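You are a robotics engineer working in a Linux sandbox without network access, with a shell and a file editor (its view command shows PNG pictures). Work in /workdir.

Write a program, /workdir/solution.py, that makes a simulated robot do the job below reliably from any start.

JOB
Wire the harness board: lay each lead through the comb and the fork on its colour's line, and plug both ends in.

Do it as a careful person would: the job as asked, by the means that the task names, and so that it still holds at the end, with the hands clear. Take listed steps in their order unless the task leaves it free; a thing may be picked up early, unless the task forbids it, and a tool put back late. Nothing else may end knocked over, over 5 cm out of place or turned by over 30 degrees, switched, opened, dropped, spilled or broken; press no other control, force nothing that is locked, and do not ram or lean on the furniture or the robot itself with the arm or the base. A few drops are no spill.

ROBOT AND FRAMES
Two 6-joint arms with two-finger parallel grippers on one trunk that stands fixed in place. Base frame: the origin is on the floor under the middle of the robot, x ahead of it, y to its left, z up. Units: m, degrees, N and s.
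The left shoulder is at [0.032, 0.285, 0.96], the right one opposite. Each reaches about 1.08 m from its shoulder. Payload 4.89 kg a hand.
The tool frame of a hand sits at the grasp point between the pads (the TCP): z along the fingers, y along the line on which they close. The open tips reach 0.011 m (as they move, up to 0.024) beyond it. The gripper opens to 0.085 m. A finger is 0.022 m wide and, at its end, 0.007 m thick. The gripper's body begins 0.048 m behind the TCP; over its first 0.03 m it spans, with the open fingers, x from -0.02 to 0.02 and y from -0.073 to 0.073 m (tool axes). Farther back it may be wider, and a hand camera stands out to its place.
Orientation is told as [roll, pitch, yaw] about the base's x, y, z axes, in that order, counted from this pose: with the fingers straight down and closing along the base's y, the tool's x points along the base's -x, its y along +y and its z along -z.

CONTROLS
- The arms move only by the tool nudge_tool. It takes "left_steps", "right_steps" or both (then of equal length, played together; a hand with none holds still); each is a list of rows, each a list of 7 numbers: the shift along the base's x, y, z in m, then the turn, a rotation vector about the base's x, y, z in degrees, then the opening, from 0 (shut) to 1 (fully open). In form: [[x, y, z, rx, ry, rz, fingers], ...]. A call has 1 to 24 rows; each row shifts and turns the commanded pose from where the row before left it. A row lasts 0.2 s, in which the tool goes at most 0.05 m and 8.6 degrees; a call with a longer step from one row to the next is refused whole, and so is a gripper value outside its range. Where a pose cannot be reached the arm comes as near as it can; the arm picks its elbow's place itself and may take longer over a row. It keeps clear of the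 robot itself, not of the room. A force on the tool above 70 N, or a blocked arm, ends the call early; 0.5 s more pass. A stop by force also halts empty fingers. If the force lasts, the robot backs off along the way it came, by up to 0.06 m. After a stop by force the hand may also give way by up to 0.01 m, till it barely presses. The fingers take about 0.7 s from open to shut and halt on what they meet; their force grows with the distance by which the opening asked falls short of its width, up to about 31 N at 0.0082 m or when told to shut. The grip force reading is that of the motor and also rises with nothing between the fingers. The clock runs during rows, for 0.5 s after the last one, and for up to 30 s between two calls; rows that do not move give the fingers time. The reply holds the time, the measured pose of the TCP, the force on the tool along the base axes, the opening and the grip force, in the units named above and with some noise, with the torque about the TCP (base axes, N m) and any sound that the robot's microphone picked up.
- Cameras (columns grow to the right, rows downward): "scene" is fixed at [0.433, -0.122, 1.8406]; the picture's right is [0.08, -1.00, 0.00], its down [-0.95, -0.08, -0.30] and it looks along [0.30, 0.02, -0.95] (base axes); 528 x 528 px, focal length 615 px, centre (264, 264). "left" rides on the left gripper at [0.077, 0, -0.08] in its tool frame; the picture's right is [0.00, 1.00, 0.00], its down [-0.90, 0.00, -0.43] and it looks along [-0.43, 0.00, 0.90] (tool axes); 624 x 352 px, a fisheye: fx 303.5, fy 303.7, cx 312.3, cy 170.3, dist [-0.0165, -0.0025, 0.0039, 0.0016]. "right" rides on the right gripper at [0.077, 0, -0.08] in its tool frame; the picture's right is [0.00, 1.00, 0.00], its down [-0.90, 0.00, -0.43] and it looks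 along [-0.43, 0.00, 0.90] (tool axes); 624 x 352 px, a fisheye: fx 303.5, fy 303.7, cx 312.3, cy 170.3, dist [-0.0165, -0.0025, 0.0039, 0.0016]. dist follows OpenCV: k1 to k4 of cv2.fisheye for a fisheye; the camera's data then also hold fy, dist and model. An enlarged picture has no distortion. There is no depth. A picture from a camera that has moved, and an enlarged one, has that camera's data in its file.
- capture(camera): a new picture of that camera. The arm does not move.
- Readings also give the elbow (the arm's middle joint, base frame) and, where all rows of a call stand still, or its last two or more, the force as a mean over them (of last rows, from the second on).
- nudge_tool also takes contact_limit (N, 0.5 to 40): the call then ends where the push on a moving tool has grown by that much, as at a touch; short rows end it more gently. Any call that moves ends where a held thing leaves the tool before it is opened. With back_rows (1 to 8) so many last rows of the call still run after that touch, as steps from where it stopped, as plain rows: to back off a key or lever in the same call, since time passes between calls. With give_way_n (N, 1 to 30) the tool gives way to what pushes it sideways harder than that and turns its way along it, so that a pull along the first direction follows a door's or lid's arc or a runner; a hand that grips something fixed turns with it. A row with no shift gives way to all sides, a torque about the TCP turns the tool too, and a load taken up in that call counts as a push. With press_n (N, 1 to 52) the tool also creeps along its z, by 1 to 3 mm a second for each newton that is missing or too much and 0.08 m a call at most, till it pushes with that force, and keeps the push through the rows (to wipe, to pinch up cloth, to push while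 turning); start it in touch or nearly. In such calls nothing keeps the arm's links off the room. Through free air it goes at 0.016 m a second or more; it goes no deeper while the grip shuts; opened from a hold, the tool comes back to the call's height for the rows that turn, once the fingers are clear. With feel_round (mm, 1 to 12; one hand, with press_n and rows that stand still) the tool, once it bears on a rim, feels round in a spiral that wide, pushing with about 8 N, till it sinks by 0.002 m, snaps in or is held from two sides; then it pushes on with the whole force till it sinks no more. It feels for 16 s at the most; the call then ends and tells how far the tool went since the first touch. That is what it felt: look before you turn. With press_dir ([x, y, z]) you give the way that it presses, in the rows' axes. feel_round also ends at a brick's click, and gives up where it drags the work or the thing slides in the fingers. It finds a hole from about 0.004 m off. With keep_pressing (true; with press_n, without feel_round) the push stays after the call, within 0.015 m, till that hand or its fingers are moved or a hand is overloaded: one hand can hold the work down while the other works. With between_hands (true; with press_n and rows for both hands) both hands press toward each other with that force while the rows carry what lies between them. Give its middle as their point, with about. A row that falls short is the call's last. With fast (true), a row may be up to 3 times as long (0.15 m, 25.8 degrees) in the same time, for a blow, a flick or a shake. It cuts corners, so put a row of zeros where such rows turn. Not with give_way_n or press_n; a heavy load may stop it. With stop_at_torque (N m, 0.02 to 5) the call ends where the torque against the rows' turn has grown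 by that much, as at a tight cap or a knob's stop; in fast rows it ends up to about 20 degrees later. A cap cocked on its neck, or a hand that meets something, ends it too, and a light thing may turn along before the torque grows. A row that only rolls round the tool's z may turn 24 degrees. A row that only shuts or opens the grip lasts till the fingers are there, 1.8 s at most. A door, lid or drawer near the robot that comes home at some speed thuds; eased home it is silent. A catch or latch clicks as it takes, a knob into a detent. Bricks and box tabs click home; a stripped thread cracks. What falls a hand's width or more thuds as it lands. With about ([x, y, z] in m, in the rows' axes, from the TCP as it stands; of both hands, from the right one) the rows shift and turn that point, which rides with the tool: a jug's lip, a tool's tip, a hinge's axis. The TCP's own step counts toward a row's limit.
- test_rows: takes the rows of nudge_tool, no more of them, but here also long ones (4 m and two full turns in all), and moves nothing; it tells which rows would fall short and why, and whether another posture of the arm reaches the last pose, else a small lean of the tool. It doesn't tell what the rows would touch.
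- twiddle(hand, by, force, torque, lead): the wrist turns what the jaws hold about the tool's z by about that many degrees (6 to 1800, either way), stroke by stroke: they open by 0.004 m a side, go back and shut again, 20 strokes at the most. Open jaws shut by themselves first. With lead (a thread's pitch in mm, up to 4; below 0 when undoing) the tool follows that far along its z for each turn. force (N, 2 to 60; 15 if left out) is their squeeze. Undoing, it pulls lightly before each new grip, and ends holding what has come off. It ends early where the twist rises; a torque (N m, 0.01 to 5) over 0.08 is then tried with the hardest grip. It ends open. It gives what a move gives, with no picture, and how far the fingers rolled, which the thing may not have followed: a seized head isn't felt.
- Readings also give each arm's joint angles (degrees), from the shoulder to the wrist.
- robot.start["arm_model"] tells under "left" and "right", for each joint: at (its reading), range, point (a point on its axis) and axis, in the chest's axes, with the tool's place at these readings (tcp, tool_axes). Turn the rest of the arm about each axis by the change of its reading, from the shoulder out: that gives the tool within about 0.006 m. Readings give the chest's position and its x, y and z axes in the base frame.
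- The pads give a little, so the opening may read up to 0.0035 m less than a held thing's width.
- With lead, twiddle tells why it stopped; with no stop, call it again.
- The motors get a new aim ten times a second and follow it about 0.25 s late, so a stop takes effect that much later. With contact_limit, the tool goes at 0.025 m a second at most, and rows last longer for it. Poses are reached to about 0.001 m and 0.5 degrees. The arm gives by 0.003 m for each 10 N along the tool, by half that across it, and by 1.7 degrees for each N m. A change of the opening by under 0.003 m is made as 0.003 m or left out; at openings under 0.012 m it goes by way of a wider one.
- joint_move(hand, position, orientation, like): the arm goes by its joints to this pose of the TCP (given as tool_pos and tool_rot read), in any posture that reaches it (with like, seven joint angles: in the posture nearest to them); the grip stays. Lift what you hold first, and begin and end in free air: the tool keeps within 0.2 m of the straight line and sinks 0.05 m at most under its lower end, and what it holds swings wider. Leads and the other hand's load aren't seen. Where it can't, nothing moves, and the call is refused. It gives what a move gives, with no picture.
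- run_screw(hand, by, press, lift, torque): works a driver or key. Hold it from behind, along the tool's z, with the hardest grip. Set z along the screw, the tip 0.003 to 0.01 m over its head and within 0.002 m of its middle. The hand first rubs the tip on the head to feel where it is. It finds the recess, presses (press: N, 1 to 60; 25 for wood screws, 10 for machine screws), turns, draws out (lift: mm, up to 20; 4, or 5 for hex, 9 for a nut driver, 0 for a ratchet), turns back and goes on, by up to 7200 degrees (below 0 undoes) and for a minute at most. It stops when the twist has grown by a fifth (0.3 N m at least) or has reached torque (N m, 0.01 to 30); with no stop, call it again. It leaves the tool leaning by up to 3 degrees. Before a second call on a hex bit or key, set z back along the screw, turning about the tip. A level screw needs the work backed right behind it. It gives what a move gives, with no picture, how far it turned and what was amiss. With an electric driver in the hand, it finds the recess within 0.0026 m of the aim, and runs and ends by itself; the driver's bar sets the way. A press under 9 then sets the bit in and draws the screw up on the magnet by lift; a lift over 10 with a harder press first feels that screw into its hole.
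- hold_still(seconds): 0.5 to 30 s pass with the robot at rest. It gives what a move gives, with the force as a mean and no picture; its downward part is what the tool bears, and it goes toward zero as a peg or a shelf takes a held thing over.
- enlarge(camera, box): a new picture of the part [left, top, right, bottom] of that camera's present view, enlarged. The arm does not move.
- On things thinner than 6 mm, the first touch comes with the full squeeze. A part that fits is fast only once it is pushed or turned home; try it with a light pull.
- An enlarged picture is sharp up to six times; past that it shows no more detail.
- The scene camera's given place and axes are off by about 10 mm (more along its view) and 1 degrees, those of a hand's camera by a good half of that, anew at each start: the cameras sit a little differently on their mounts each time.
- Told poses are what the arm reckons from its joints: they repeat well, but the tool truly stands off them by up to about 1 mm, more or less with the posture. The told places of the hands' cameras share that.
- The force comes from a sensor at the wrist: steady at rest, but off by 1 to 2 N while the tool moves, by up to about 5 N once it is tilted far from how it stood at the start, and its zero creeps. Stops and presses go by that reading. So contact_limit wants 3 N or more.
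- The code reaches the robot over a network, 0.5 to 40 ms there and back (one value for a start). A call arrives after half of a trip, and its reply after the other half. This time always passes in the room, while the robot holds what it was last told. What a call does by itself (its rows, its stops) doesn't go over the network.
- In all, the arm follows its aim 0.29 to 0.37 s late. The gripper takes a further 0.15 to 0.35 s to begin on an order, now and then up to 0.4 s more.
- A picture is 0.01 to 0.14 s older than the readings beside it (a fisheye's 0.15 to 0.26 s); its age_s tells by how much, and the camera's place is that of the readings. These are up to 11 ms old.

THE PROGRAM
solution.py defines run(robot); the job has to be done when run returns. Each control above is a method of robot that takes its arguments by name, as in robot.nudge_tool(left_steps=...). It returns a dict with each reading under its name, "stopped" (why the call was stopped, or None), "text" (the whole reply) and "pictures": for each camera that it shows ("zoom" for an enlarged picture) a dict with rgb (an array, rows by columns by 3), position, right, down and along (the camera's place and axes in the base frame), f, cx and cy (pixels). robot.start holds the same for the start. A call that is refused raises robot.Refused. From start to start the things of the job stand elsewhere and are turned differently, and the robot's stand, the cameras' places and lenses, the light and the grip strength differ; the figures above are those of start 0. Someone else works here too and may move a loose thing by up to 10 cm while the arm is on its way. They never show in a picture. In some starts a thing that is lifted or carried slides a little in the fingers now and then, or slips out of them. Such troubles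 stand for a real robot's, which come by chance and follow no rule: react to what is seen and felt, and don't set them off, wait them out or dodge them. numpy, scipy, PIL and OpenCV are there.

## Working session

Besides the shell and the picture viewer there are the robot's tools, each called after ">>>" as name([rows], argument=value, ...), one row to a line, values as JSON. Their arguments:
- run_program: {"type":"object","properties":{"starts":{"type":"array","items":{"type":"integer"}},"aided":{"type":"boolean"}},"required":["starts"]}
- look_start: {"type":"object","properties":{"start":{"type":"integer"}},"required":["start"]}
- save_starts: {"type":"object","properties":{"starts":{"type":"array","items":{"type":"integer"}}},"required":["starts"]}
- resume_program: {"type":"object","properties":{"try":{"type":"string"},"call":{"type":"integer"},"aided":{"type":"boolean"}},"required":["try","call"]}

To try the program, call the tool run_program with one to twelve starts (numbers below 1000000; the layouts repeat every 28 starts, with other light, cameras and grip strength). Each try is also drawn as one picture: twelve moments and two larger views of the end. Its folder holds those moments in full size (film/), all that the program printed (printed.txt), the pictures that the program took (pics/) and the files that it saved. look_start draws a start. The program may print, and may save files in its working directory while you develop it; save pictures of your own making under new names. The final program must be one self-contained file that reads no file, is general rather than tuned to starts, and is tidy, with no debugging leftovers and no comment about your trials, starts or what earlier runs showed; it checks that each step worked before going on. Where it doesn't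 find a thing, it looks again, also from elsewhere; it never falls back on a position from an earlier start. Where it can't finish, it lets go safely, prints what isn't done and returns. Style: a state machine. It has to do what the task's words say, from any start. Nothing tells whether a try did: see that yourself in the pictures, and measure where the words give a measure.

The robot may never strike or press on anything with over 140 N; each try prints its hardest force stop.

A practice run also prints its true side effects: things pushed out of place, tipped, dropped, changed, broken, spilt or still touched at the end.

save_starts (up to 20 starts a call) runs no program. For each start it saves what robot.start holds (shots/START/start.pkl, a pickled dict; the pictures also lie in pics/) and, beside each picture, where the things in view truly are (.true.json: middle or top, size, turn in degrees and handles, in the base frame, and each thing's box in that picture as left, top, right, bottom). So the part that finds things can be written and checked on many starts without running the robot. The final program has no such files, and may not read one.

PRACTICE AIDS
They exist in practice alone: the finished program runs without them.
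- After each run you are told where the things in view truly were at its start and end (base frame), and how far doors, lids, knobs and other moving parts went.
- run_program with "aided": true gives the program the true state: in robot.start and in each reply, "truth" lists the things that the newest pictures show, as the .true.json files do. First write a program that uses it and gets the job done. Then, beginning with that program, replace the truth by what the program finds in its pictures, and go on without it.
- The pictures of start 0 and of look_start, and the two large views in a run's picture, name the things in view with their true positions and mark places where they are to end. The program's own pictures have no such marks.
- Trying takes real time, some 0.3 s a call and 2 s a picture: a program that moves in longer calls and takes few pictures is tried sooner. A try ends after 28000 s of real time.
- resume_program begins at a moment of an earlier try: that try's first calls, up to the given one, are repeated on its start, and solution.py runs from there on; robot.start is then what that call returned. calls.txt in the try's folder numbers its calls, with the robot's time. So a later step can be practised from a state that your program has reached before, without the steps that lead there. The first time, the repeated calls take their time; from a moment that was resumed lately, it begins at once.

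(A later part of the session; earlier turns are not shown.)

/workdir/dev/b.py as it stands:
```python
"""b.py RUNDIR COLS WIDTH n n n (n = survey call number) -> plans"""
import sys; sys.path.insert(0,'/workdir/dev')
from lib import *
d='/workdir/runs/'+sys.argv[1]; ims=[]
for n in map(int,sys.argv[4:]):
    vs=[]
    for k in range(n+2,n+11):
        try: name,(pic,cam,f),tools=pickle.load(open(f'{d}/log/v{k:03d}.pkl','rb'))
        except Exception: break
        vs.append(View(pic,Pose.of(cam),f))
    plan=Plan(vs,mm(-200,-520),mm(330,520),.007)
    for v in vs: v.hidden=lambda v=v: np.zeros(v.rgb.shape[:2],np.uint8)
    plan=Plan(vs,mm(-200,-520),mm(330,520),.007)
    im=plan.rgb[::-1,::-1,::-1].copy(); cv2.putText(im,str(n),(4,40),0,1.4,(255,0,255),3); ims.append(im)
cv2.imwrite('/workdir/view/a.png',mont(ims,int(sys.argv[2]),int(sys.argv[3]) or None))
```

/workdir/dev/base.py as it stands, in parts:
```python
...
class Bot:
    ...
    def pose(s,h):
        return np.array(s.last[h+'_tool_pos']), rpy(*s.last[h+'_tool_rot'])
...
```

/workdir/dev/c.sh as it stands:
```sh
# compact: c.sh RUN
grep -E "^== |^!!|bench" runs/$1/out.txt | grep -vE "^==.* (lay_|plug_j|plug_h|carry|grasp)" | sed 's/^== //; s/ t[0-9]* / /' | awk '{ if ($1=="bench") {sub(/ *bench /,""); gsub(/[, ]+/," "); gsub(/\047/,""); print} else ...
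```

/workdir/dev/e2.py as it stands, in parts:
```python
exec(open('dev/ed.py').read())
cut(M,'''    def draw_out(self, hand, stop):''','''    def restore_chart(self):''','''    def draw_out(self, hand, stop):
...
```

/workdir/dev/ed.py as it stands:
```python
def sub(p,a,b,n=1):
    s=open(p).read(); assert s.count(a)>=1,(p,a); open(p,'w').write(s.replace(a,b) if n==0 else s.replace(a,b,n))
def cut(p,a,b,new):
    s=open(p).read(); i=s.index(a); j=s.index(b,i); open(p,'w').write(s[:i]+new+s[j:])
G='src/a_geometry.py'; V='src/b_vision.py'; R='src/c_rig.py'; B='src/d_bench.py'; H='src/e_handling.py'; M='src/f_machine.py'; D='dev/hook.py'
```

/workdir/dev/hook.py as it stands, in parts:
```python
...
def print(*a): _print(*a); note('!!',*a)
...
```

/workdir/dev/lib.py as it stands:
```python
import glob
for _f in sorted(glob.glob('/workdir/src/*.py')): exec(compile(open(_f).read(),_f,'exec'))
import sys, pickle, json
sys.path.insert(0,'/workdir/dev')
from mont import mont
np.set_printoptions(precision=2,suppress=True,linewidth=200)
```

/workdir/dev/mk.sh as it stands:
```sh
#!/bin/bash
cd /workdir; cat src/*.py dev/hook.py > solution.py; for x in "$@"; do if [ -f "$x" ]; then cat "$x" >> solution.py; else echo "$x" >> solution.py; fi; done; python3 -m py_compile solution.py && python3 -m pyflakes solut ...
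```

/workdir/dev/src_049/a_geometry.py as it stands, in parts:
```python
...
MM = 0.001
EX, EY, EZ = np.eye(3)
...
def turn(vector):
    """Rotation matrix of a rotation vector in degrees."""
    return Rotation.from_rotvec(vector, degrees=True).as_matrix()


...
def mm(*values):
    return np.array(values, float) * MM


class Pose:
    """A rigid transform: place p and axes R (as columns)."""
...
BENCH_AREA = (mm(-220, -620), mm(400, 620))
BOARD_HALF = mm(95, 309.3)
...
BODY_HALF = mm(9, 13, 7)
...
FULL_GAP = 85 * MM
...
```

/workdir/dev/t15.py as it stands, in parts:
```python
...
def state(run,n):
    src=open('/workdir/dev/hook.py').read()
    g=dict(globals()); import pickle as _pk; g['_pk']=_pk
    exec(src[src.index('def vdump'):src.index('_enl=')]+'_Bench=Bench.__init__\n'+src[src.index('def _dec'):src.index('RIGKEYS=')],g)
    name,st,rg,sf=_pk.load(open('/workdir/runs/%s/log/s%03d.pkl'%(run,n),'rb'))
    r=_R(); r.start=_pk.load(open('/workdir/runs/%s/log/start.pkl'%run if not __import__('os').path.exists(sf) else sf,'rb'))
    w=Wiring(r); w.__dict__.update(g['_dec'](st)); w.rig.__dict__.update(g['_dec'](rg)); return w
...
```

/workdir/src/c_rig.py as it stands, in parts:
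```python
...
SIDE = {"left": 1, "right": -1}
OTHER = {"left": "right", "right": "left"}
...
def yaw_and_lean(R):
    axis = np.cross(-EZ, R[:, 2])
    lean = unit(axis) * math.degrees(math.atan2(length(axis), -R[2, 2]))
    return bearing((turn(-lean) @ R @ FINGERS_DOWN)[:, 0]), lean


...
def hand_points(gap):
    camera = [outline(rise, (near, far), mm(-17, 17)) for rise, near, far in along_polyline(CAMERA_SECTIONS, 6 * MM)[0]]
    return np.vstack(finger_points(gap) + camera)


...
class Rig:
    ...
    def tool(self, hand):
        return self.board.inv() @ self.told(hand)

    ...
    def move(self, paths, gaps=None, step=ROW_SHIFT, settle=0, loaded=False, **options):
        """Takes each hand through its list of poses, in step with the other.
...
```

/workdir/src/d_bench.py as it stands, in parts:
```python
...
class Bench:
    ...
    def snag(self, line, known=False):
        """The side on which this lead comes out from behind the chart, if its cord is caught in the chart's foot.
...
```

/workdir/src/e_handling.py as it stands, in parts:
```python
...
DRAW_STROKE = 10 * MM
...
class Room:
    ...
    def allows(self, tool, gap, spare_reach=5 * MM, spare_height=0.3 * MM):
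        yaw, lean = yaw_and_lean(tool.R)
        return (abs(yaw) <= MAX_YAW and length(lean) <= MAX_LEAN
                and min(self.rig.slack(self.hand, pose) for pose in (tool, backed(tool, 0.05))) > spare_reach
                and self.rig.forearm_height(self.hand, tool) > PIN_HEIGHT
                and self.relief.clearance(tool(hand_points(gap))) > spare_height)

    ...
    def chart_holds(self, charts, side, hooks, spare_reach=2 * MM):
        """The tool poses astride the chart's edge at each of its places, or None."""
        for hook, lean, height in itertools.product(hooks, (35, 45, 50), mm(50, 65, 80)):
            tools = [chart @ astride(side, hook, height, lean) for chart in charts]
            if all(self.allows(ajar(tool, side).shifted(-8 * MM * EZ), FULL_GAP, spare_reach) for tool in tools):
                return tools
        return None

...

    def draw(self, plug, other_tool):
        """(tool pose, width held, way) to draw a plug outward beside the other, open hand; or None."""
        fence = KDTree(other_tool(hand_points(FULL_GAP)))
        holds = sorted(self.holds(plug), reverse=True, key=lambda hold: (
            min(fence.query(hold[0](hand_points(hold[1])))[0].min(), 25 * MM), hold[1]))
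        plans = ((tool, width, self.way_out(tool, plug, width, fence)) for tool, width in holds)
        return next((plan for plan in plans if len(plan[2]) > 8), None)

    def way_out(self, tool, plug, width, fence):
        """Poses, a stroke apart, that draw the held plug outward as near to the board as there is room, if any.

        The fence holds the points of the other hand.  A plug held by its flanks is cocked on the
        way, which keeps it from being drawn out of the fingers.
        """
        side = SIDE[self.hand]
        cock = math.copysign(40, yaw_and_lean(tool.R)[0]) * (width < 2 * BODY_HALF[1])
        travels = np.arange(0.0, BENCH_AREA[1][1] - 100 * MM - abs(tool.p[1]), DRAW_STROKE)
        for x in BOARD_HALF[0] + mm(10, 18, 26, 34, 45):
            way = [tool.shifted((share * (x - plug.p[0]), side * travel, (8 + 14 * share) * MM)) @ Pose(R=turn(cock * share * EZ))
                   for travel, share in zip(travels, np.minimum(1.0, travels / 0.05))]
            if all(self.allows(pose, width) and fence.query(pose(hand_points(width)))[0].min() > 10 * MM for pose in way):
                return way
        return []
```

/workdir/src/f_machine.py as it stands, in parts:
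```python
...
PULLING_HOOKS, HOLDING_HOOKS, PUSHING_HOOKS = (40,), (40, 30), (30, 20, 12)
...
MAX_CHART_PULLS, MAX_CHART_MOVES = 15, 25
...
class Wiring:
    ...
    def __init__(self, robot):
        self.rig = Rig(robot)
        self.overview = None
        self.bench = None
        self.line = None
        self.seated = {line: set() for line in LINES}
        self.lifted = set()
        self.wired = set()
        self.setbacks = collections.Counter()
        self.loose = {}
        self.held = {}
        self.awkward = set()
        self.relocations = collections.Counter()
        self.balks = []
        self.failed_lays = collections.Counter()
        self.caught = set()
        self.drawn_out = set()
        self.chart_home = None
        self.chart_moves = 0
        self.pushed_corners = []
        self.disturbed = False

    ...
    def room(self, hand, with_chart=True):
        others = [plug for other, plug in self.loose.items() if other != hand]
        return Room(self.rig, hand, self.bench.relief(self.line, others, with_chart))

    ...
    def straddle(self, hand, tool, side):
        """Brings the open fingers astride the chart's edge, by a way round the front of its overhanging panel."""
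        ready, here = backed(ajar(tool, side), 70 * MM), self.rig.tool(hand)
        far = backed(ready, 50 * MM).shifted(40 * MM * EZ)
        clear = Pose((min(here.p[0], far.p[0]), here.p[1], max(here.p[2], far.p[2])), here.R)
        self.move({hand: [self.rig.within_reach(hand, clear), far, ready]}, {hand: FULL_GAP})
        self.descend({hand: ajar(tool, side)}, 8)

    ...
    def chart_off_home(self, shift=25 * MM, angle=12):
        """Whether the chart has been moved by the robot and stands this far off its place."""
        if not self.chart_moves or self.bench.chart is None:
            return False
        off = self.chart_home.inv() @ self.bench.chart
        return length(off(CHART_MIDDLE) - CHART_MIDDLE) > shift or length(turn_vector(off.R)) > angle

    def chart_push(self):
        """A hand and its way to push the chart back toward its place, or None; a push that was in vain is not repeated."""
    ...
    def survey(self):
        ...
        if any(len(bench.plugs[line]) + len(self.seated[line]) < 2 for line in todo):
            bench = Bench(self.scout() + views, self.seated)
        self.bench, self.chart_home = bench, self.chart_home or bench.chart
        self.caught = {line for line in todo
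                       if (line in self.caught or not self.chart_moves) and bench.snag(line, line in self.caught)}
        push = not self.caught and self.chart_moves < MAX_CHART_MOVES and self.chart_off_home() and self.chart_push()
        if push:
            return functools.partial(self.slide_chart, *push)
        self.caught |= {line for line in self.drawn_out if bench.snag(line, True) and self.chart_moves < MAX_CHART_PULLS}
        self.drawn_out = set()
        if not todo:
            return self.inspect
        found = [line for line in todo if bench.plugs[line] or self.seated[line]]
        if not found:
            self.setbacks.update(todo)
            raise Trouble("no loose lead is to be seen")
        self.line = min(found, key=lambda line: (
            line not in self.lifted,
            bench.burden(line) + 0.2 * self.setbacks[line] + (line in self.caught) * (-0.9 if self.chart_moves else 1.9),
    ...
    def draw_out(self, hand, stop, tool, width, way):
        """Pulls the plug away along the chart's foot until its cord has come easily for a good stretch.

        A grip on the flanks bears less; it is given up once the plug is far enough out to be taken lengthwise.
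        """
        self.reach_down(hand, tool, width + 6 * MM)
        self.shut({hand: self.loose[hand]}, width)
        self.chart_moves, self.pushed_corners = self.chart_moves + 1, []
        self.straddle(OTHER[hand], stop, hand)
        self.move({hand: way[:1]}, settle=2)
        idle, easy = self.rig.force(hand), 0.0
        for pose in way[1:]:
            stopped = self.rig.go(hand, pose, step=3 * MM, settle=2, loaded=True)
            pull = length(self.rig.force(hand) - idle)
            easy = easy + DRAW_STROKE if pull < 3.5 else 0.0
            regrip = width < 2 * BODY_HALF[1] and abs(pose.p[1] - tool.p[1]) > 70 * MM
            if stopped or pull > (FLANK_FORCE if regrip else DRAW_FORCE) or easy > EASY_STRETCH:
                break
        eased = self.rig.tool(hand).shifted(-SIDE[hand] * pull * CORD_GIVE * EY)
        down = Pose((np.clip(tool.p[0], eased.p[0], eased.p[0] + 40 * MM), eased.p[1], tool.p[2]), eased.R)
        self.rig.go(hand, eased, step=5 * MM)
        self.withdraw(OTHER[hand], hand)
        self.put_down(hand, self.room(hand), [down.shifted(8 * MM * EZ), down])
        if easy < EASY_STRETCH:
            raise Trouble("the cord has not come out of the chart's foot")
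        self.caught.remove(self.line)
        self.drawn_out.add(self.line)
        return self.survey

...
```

View /workdir/view/a.png

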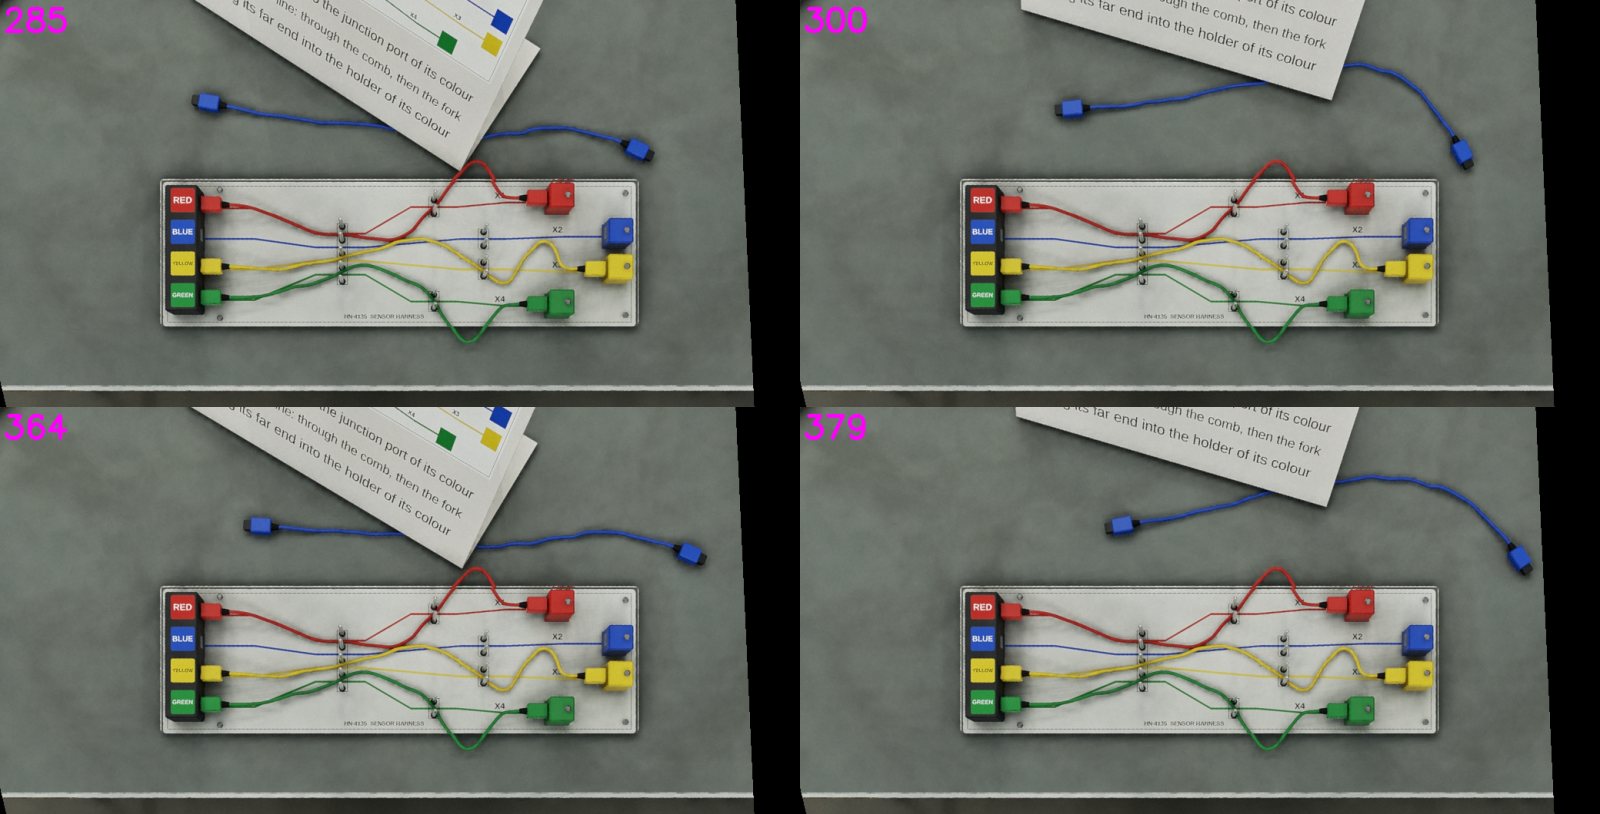

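```bash
cd /workdir; cat > dev/t62.py <<'E'
exec(open('/workdir/dev/t15.py').read())
for run,n in (('052_start31',278),('052_start31',310),('052_start31',329),('052_start87',315),('052_start87',334)):
    w=state(run,n) if True else None
    hand='left'; plug=w.loose[hand]; room=w.room(hand); far=w.room('right',with_chart=False); chart=w.bench.chart
    stops=far.chart_holds([chart],hand,HOLDING_HOOKS)
    print(run,n,(plug.p*1e3).round(),plug.R[2].round(2),'stops',stops and ((stops[0].p*1e3).round(),yaw_and_lean(stops[0].R)))
    if not stops: continue
    fence=KDTree(stops[0](hand_points(FULL_GAP)))
    holds=room.holds(plug)
    print('  holds',len(holds),collections.Counter(round(wd*1e3) for t,wd in holds), 'draw',bool(room.draw(plug,stops[0])))
    hs=sorted(holds,reverse=True,key=lambda h:(min(fence.query(h[0](hand_points(h[1])))[0].min(),25*MM),h[1]))
    for t,wd in hs[:4]+[h for h in hs if h[1]>0.02][:2]:
        y,l=yaw_and_lean(t.R); print('   ',round(wd*1e3),round(y),l.round(),'fence %.0f'%(1e3*fence.query(t(hand_points(wd)))[0].min()),len(room.way_out(t,plug,wd,fence)))
E
python3 dev/t62.py;  python3 dev/b.py 052_start31 2 800 266 298
```

```text
052_start31 278 [127. 141.  -4.] [-0.01 -0.04  1.  ] stops (array([139.,  29.,  41.]), (-10.732004785107305, array([ -6.52, -34.39,   0.  ])))
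  holds 48 Counter({26: 24, 18: 24}) draw True
    18 -88 [-28.  -1.   0.] fence 26 37
    18 -88 [-35.  -1.   0.] fence 30 37
    18 -88 [-35.  -1.   0.] fence 26 37
    18 -88 [-42.  -1.   0.] fence 37 0
    26 3 [ -1. -35.   0.] fence 9 0
    26 3 [ -0. -42.   0.] fence 8 0
052_start31 310 [109. 170.  -3.] [-0.09 -0.01  1.  ] stops (array([130.,  34.,  41.]), (-15.03291448922553, array([ -9.08, -33.8 ,   0.  ])))
  holds 8 Counter({26: 8}) draw False
    26 12 [  8. -41.   0.] fence 10 0
    26 12 [  7. -34.   0.] fence 6 0
    26 12 [  5. -27.   0.] fence 4 0
    26 12 [  4. -21.   0.] fence 3 0
    26 12 [  8. -41.   0.] fence 10 0
    26 12 [  7. -34.   0.] fence 6 0
052_start31 329 [133. 172.  -4.] [-0.03 -0.02  1.  ] stops (array([130.,  34.,  41.]), (-15.03291448922553, array([ -9.08, -33.8 ,   0.  ])))
  holds 33 Counter({26: 25, 18: 8}) draw False
    18 89 [-42.   2.   0.] fence 47 0
    18 -91 [-42.   2.   0.] fence 55 0
    18 89 [-42.   2.   0.] fence 46 0
    18 -91 [-42.   2.   0.] fence 52 0
    26 -1 [ -2. -42.   0.] fence 7 0
    26 -1 [ -2. -42.   0.] fence 6 0
052_start87 315 [112. 213.  -4.] [ 0.01 -0.02  1.  ] stops (array([129.,  59.,  26.]), (-15.340007384358538, array([ -9.26, -33.75,   0.  ])))
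  holds 10 Counter({26: 10}) draw False
    26 4 [  0. -21.   0.] fence 6 0
    26 4 [-1. -7.  0.] fence 5 0
    26 4 [  0. -21.   0.] fence 5 0
    26 4 [-1. -7.  0.] fence 4 0
    26 4 [  0. -21.   0.] fence 6 0
    26 4 [-1. -7.  0.] fence 5 0
052_start87 334 [134. 214.  -5.] [-0.01 -0.01  1.  ] stops (array([129.,  59.,  26.]), (-15.340007384358538, array([ -9.26, -33.75,   0.  ])))
  holds 24 Counter({26: 24}) draw False
    26 -8 [ -6. -35.   0.] fence 9 0
    26 -8 [ -6. -35.   0.] fence 6 0
    26 -8 [ -6. -35.   0.] fence 6 0
    26 -8 [ -6. -35.   0.] fence 6 0
    26 -8 [ -6. -35.   0.] fence 9 0
    26 -8 [ -6. -35.   0.] fence 6 0
```

View /workdir/view/a.png

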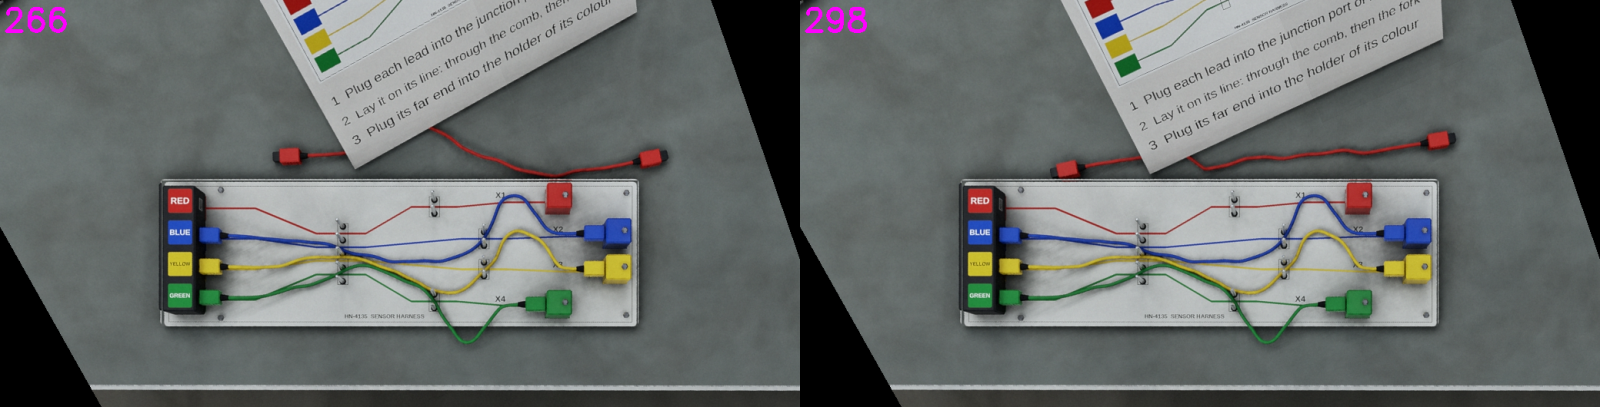

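```bash
cd /workdir; cat > dev/e1.py <<'E'
exec(open('dev/ed.py').read())
s=open(H).read(); i=s.index('    def draw(self, plug, other_tool):')
open(H,'w').write(s[:i]+'''    def draw(self, plug, other_tool):
        """(tool pose, width held, way) to draw a plug outward beside the other, open hand, best held lengthwise; or None."""
        fence = KDTree(other_tool(hand_points(FULL_GAP)))
        holds = sorted(self.holds(plug), key=lambda hold: -hold[1])
        plans = ((tool, width, self.way_out(tool, plug, width, fence)) for tool, width in holds)
        return next((plan for plan in plans if len(plan[2]) > 8), None)

    def way_out(self, tool, plug, width, fence):
        """Poses, a stroke apart, that draw the held plug outward as near to the board as there is room, if any.

        The fence holds the points of the other hand; this one may begin leaned away from it.  A plug
        held by its flanks is cocked on the way, which keeps it from being drawn out of the fingers.
        """
        side = SIDE[self.hand]
        cock = math.copysign(40, yaw_and_lean(tool.R)[0]) * (width < 2 * BODY_HALF[1])
        travels = np.arange(0.0, min(0.28, BENCH_AREA[1][1] - 0.1 - abs(tool.p[1])), DRAW_STROKE)
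        for lean, x in itertools.product((0, 12, 24), BOARD_HALF[0] + mm(10, 18, 26, 34, 45)):
            way = [Pose(tool.p + (share * (x - plug.p[0]), side * travel, (8 + 14 * share) * MM),
                        turn(side * lean * (share - 1) * EX) @ tool.R @ turn(cock * share * EZ))
                   for travel, share in zip(travels, np.minimum(1.0, travels / 0.05))]
            if all(fence.query(pose(hand_points(width)))[0].min() > 12 * MM and self.allows(pose, width) for pose in way):
                return way
        return []
''')
sub(M,'''        self.straddle(OTHER[hand], stop, hand)
        self.move({hand: way[:1]}, settle=2)
''','''        self.move({hand: way[:1]})
        self.straddle(OTHER[hand], stop, hand)
''')
sub(M,'        self.drawn_out = set()\n','        self.easy_draws = collections.Counter()\n')
sub(M,'''        self.caught |= {line for line in self.drawn_out if bench.snag(line, True) and self.chart_moves < MAX_CHART_PULLS}
        self.drawn_out = set()
''','''        self.caught |= {line for line in todo if self.easy_draws[line] == 1 and bench.snag(line, True)}
''')
sub(M,'        self.drawn_out.add(self.line)\n','        self.easy_draws[self.line] += 1\n')
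E
python3 dev/e1.py; cat > dev/t62.py <<'E'
exec(open('/workdir/dev/t15.py').read())
import time
for run in sorted(glob.glob('/workdir/runs/052_start*')):
    ns=[int(l.split()[1][1:]) for l in open(run+'/out.txt') if l.startswith('==') and ' unsnag ' in l][:7]
    out=[]
    for n in ns:
        w=state(run.split('/')[-1],n); hand=w.bench.snag(w.line,True)
        if hand not in w.loose: continue
        plug=w.loose[hand]; room=w.room(hand); far=w.room(OTHER[hand],with_chart=False)
        stops=far.chart_holds([w.bench.chart],hand,HOLDING_HOOKS)
        if not stops: continue
        t0=time.time(); d=room.draw(plug,stops[0])
        out.append('%d:(%d,%d)%s %.0fs'%(n,plug.p[0]*1e3,plug.p[1]*1e3,d and 'w%.0f lean%s>%s'%(d[1]*1e3,yaw_and_lean(d[0].R)[1][:2].round().astype(int),yaw_and_lean(d[2][0].R)[1][:2].round().astype(int)),time.time()-t0))
    print(run[-8:],' | '.join(out),flush=True)
E
time python3 dev/t62.py
```

```text
start107 
start115 270:(128,154)w18 lean[-28   0]>[-28   0] 0s | 307:(120,231)w26 lean[-1  0]>[-13   0] 0s
start117 222:(185,-180)None 0s | 240:(183,-165)w26 lean[ 8 -4]>[32 -4] 0s | 259:(138,-174)w18 lean[0 0]>[24  0] 1s
start143 273:(126,170)w18 lean[-21   1]>[-33   1] 0s | 308:(118,227)w26 lean[-1  0]>[-25   0] 0s | 358:(111,210)w26 lean[-4 -1]>[-4 -1] 0s
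start145 219:(165,-194)w18 lean[0 0]>[0 0] 0s | 256:(148,-267)w26 lean[1 0]>[1 0] 0s | 318:(146,-252)w26 lean[1 0]>[1 0] 0s
start171 277:(126,149)w18 lean[-21   0]>[-33   0] 0s | 314:(117,217)w26 lean[-1  0]>[-13   0] 0s | 333:(134,218)w26 lean[-1 -7]>[-13  -7] 0s | 368:(135,262)w26 lean[-5 -5]>[-5 -5] 0s | 404:(207,297)w26 lean[-47 -14]>[-47 -14] 0s
start173 
start199 314:(125,152)w18 lean[-21   0]>[-33   0] 0s | 352:(117,229)w26 lean[-1  0]>[-13   0] 0s
start201 233:(165,-186)w18 lean[ 0 -1]>[24 -1] 0s | 267:(150,-250)w26 lean[1 0]>[13  0] 0s
_start31 278:(126,141)w18 lean[-28  -1]>[-28  -1] 0s | 310:(108,170)None 0s | 329:(132,171)w18 lean[-42   2]>[-42   2] 0s | 348:(146,171)None 0s | 373:(146,170)None 0s
_start33 212:(173,-185)w18 lean[14  2]>[14  2] 0s
_start87 284:(126,169)w18 lean[-21   0]>[-33   0] 0s | 315:(111,213)w26 lean[-1  0]>[-25   0] 0s | 334:(133,213)w26 lean[-2 -7]>[-26  -7] 0s | 353:(148,214)w26 lean[-2 -7]>[-26  -7] 0s | 378:(148,213)w26 lean[-2 -7]>[-26  -7] 0s
real	1m8.833s
user	1m10.392s
sys	0m1.843s
```

```bash
cd /workdir; bash dev/mk.sh "RESUME=('052_start117',364)" "ABORT=8" "TMAX=1500" "def STOP(name,w): w.easy_draws[LINES[1]]=2"
```

```text
(no output)
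```

>>> resume_program(try="052_start117", call=364)

```text
start 117: the program ran to its end; ended at 604 s after 77 calls; force stops 0; side effects: none; picture: runs/053_start117/film.png
truly, at the start (base frame, m): sensor lead middle [0.943, -0.073, 0.743]; lead plug middle [0.942, 0.172, 0.747], turned 0.0 degrees; lead plug middle [0.944, -0.317, 0.747], turned -180.0 degrees; sensor lead middle [1.002, -0.056, 0.745]; lead plug middle [0.98, 0.225, 0.747], turned 5.0 degrees; lead plug middle [1.028, -0.335, 0.748], turned 178.0 degrees; sensor lead middle [0.898, 0.052, 0.743]; lead plug middle [0.878, 0.333, 0.747], turned 4.0 degrees; lead plug middle [0.918, -0.23, 0.747], turned -176.0 degrees; sensor lead middle [0.652, 0.053, 0.743]; lead plug middle [0.653, 0.298, 0.747], turned 0.0 degrees; lead plug middle [0.651, -0.191, 0.747], turned 180.0 degrees
truly, at the end (base frame, m): sensor lead middle [0.834, -0.032, 0.758]; lead plug middle [0.838, 0.192, 0.772], turned -1.0 degrees; lead plug middle [0.846, -0.227, 0.771], turned 179.0 degrees; sensor lead middle [0.789, -0.074, 0.759]; lead plug middle [0.798, 0.192, 0.771], turned 0.0 degrees; lead plug middle [0.801, -0.302, 0.772], turned -180.0 degrees; sensor lead middle [0.77, -0.073, 0.757]; lead plug middle [0.758, 0.192, 0.772], turned 0.0 degrees; lead plug middle [0.755, -0.302, 0.771], turned -180.0 degrees; sensor lead middle [0.721, -0.031, 0.758]; lead plug middle [0.718, 0.192, 0.772], turned 0.0 degrees; lead plug middle [0.71, -0.227, 0.771], turned -180.0 degrees
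All four leads are wired.
```

```bash
cd /workdir; bash dev/c.sh 053_start117 300; bash dev/mk.sh "RESUME=('052_start31',298)" "ABORT=8" "TMAX=1500"
```

```text
n364 survey blue| {blue: ([[174 180 87] [138 -377 -114]] 0.0)} chart [229. 100. -30.9] [blue]
n374 look blue| n377 relocate blue| n384 look blue| n426 survey blue| {} chart [230.5 108.5 -30.4] []
n436 inspect | !! All four leads are wired.| 
```

>>> resume_program(try="052_start31", call=298)

```text
start 31: the program ran to its end; ended at 1157 s after 406 calls; force stops 0; side effects: none; picture: runs/054_start31/film.png
truly, at the start (base frame, m): sensor lead middle [1.022, 0.003, 0.745]; lead plug middle [1.082, 0.236, 0.747], turned -10.0 degrees; lead plug middle [0.979, -0.231, 0.747], turned -176.0 degrees; sensor lead middle [1.013, -0.065, 0.743]; lead plug middle [1.008, 0.214, 0.747], turned -7.0 degrees; lead plug middle [1.016, -0.342, 0.747], turned 162.0 degrees; sensor lead middle [0.963, -0.082, 0.743]; lead plug middle [0.953, 0.2, 0.747], turned 2.0 degrees; lead plug middle [0.973, -0.364, 0.747], turned -178.0 degrees; sensor lead middle [0.719, -0.122, 0.743]; lead plug middle [0.724, 0.123, 0.747], turned -1.0 degrees; lead plug middle [0.713, -0.366, 0.747], turned 179.0 degrees
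truly, at the end (base frame, m): sensor lead middle [0.663, -0.239, 0.746]; lead plug middle [0.746, -0.433, 0.75], turned 51.0 degrees; lead plug middle [0.701, -0.014, 0.748], turned 169.0 degrees; sensor lead middle [0.847, -0.071, 0.757]; lead plug middle [0.851, -0.302, 0.771], turned 180.0 degrees; lead plug middle [0.848, 0.192, 0.772], turned 0.0 degrees; sensor lead middle [0.814, -0.07, 0.757]; lead plug middle [0.808, 0.192, 0.771], turned 0.0 degrees; lead plug middle [0.805, -0.302, 0.771], turned 180.0 degrees; sensor lead middle [0.77, -0.031, 0.758]; lead plug middle [0.768, 0.192, 0.771], turned 0.0 degrees; lead plug middle [0.76, -0.227, 0.771], turned -180.0 degrees; wiring chart middle [1.102, -0.178, 0.873], turned -66.0 degrees
red: a plug has slipped out of the fingers
red: a plug has slipped out of the fingers
red: a plug does not stay where it is put
red: a plug does not stay where it is put
red: the fingers have missed a plug
red: the fingers have missed a plug
red: a plug does not stay where it is put
```

```bash
cd /workdir; bash dev/c.sh 054_start31 300
```

```text
n298 survey red| {red: ([[108 171 102] [146 -310 -81]] 0.0)} chart [ 193. -127. 25.] [red]
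n308 look red| n310 unsnag red| n317 survey red| {red: ([[132 173 87] [146 -310 -81]] 0.0)} chart [ 193. -127. 25.] [red]
n327 look red| n329 unsnag red| n329 draw_out red| !! red: a plug has slipped out of the fingers| n345 recover red| n348 survey red| {red: ([[175 194 51] [153 -275 -72]] 0.0)} chart [ 188.5 -128. 23. ] [red]
n358 look red| n360 unsnag red| n360 draw_out red| !! red: a plug has slipped out of the fingers| n379 recover red| n382 survey red| {red: ([[128 -203 -78]] 0.0)} chart [ 142.5 -124.5 10. ] []
{red: ([[129 -204 -78]] 0.0)} chart [ 143. -123. 9.6] []
n405 slide_chart | n409 survey | {red: ([[134 -206 -75]] 0.0)} chart [ 183. -122. 17.] []
{red: ([[135 -207 -75]] 0.0)} chart [ 182.5 -122. 16.6] []
n432 look red| n434 fetch red| n450 survey red| {red: ([[-150 50 45] [-75 -367 -60]] 0.0)} chart [ 187.5 -167. 23.6] []
n460 slide_chart | n464 survey | {red: ([[-150 50 45] [-74 -367 -60]] 0.0)} chart [ 187.5 -167. 23.6] []
n474 look red| n477 relocate red| n484 look red| n486 survey red| {red: ([[-138 32 60] [-86 -383 -12]] 0.0)} chart [ 187.5 -167. 23.6] []
n496 look red| n499 relocate red| n506 look red| n509 relocate red| n516 look red| n519 relocate red| n526 look red| n529 relocate red| !! red: a plug does not stay where it is put| n529 recover red| n535 survey red| {red: ([[-132 34 36] [-74 -382 -33]] 0.0)} chart [ 187.5 -167. 23.6] []
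n545 look red| n547 fetch red| n563 survey red| {red: ([[-127 34 90] [-43 -405 -24]] 0.0)} chart [ 187.5 -167. 23.6] []
n573 look red| n576 relocate red| n583 look red| n586 relocate red| n593 look red| n596 relocate red| n603 look red| n606 relocate red| !! red: a plug does not stay where it is put| n606 recover red| n609 survey red| {red: ([[-129 15 81] [14 -401 -39]] 0.0)} chart [ 187.5 -167. 23.6] []
n619 look red| n621 fetch red| n637 survey red| {red: ([[-126 34 87] [-40 -413 -51]] 0.0)} chart [ 187.5 -167. 23.6] []
n647 look red| n650 relocate red| !! red: the fingers have missed a plug| n653 recover red| n659 survey red| {red: ([[-126 35 87] [-53 -403 -48]] 0.0)} chart [ 187.5 -167. 23.6] []
n669 look red| n672 relocate red| n679 look red| n682 relocate red| !! red: the fingers have missed a plug| n685 recover red| n691 survey red| {red: ([[-127 37 78] [-81 -384 -39]] 0.0)} chart [ 187.5 -167. 23.6] []
n701 look red| n704 relocate red| !! red: a plug does not stay where it is put| n704 recover red| 
```

```bash
cd /workdir; sed -n '/    def survey/,/    def choose/p' src/f_machine.py | sed -n 10,22p; cat > dev/t63.py <<'E'
exec(open('/workdir/dev/t15.py').read())
six=lambda P:(P.six()*[1e3,1e3,1e3,1,1,1]).round(1)
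for run,n in (('052_start117',364),('053_start117',374),('053_start117',436),('054_start31',474)):
    w=state(run,n); print(run,n,w.chart_moves,w.caught,six(w.chart_home),six(w.bench.chart),w.chart_off_home(),w.pushed_corners, w.chart_push() is not None)
E
python3 dev/t63.py; cat runs/053_start117/printed.txt; python3 dev/b.py 054_start31 2 800 348 382 450 563
```

```text
        bench = Bench(views, self.seated)
        if any(len(bench.plugs[line]) + len(self.seated[line]) < 2 for line in todo):
            bench = Bench(self.scout() + views, self.seated)
        self.bench, self.chart_home = bench, self.chart_home or bench.chart
        self.caught = {line for line in todo
                       if (line in self.caught or not self.chart_moves) and bench.snag(line, line in self.caught)}
        push = not self.caught and self.chart_moves < MAX_CHART_MOVES and self.chart_off_home() and self.chart_push()
        if push:
            return functools.partial(self.slide_chart, *push)
        self.caught |= {line for line in todo if self.easy_draws[line] == 1 and bench.snag(line, True)}
        if not todo:
            return self.inspect
        found = [line for line in todo if bench.plugs[line] or self.seated[line]]
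All four leads are wired.Traceback (most recent call last):
  File "/workdir/dev/t63.py", line 4, in <module>
    w=state(run,n); print(run,n,w.chart_moves,w.caught,six(w.chart_home),six(w.bench.chart),w.chart_off_home(),w.pushed_corners, w.chart_push() is not None)
                                                       ~~~^^^^^^^^^^^^^^
  File "/workdir/dev/t63.py", line 2, in <lambda>
    six=lambda P:(P.six()*[1e3,1e3,1e3,1,1,1]).round(1)
                  ^^^^^
AttributeError: 'NoneType' object has no attribute 'six'
```

```bash
cd /workdir; (awk '/== n329.*draw_out/,/== n348/' runs/054_start31/out.txt;  awk '/== n360.*draw_out/,/== n382/' runs/054_start31/out.txt) | sed 's/  */ /g; s/err \[[^]]*\]//' | cut -c1-90 | grep " l \|==\|stopped"; awk '/== n474/,/== n535/' runs/054_start31/out.txt | grep "best_plug" | sed 's/  */ /g'; nproc; uptime
```

```text
== n329 t499 draw_out red
 mv n330 l [134.5 194.5 28.2]  F [-0.9 0.6 -0.2] gap 24.8
 n331 stopped in row 7 (left hand): the force on the tool changed by as much as was asked;
 mv n331 l [134.1 185.4 15.1]  F [-0.4 0.6 0.5] gap 24.8
 mv n332 l [134.4 185.6 15.4]  F [-0.2 0.5 0.5] gap 18.2
 mv n333 l [132.8 185.5 21.6]  F [-1. 0.6 -0.3] gap 18.2
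 mv n336 l [131.6 192.5 25.8]  F [-0.8 -5.2 -1.1] gap 18.2
 mv n337 l [128.5 200.9 28. ]  F [-0.5 -9.9 -1.5] gap 18.2
 mv n338 l [125.8 208.4 29.6]  F [ -1.3 -14.1 -2.6] gap 18.2
 mv n339 l [123.1 217.7 32. ]  F [ -1.1 -15. -3.5] gap 18.2
 mv n340 l [121.2 230.4 35.4]  F [ -0.2 -10.9 -1.8] gap 18.2
 mv n341 l [121.2 238.1 35.6]  F [ -1. -14.7 -2.9] gap 18.2
 mv n342 l [120.9 246.2 33.9]  F [ -1.3 -18.6 -3.8] gap 18.2
 n343 stopped in row 6 (left hand): the held thing left the tool; the commanded pose is no
 mv n343 l [121.8 265.2 36.6]  F [-1. 0.6 -0.4] gap 0.0
 mv n344 l [122.1 264.4 36.1]  F [-0.8 0.7 0.1] gap 0.0
== n345 t536 recover red
 mv n346 l [122.1 271. 46.9]  F [-0.7 0.8 -0.2] gap 0.0
 mv n347 l [122.1 271. 46.9]  F [-1. 0.6 -0.4] gap 24.8
 mv n348 l [123.1 285.5 84.3]  F [-0.9 0.5 -0.5] gap 24.8
== n348 t539 survey red
== n360 t549 draw_out red
 mv n361 l [167. 207.8 39.2]  F [-0.6 1.1 -0.8] gap 32.0
 n362 stopped in row 6 (left hand): the force on the tool changed by as much as was asked;
 mv n362 l [168.8 201.3 25.3]  F [-0.4 0.5 -0.5] gap 32.0
 mv n363 l [168.8 201.5 25.7]  F [-0.7 0.9 1.6] gap 26.1
 mv n364 l [167.5 202.4 31.6]  F [-0.5 0.8 -1. ] gap 26.1
 mv n367 l [154.6 210.8 34.7]  F [-0.6 -3.9 -1.9] gap 26.1
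 mv n368 l [140.5 219.4 37.1]  F [-0.5 -7. -2. ] gap 26.1
 mv n369 l [127.1 228. 40. ]  F [ 0.1 -9.6 -2.5] gap 26.1
 mv n370 l [113.9 238. 43.2]  F [ 1.2 -11.7 -3.1] gap 26.1
 mv n371 l [100. 248.9 46.1]  F [ 0.9 -9.9 -2.9] gap 26.1
 mv n372 l [100. 259.3 46.5]  F [ 0.7 -8.7 -1.8] gap 26.1
 mv n373 l [ 99.8 267.7 46.3]  F [ 0.9 -12.1 -2.7] gap 26.1
 mv n374 l [ 99.8 277.7 46.3]  F [ 1.5 -13.3 -2.7] gap 26.1
 mv n375 l [100. 286.4 46.2]  F [ 0.7 -14.7 -2.7] gap 26.1
 mv n376 l [100.2 294.6 46.3]  F [ 0.8 -20.4 -2.5] gap 26.1
 n377 stopped in row 6 (left hand): the held thing left the tool; the commanded pose is no
 mv n377 l [100.2 313.2 48. ]  F [-0.4 0.8 -1.6] gap 0.0
 mv n378 l [100.2 312.9 47.9]  F [-0.6 1.1 -1.4] gap 0.0
== n379 t595 recover red
 mv n380 l [ 98.3 317.8 58.8]  F [-0.3 0.4 -1.6] gap 0.0
 mv n381 l [ 98.3 317.8 58.9]  F [-0.5 0.4 -1.3] gap 24.8
 mv n382 l [ 94.5 326.6 85. ]  F [-0.8 0.8 -1.6] gap 24.8
== n382 t598 survey red
 best_plug_fit n476 [-149.3 47.8 -1.9 37.7 83.6 -32.7] share 1.00
 best_plug_fit n477 [ -75.5 -365.2 -2.6 -3.7 11.8 -149.6] share 0.92
 best_plug_fit n486 [ -86.4 -382.8 -1. 94.8 78.8 -63.3] share 1.00
 best_plug_fit n498 [-137.6 31.6 -1.8 12.4 -3.3 -30.6] share 0.89
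 best_plug_fit n499 [ -86.5 -382.9 -0.8 94.2 78.7 -63.9] share 0.99
 best_plug_fit n508 [-137.5 30.2 -1.8 12.6 -3.3 -33.1] share 0.89
 best_plug_fit n509 [ -85.9 -387.3 -0.9 105.6 83.9 -56. ] share 1.00
 best_plug_fit n518 [-132.7 31. -2.5 8.7 -4.8 -52.4] share 0.97
 best_plug_fit n519 [ -77.8 -391.7 -1.1 121.4 65.8 -67.1] share 1.00
 best_plug_fit n528 [-132.3 33.1 -2.2 9.1 -4.1 -55.9] share 0.90
 best_plug_fit n529 [ -75. -381.1 -1. 118.8 68.4 -66. ] share 1.00
2
 09:39:35 up 15:56,  0 users,  load average: 0.37, 0.15, 0.05
```

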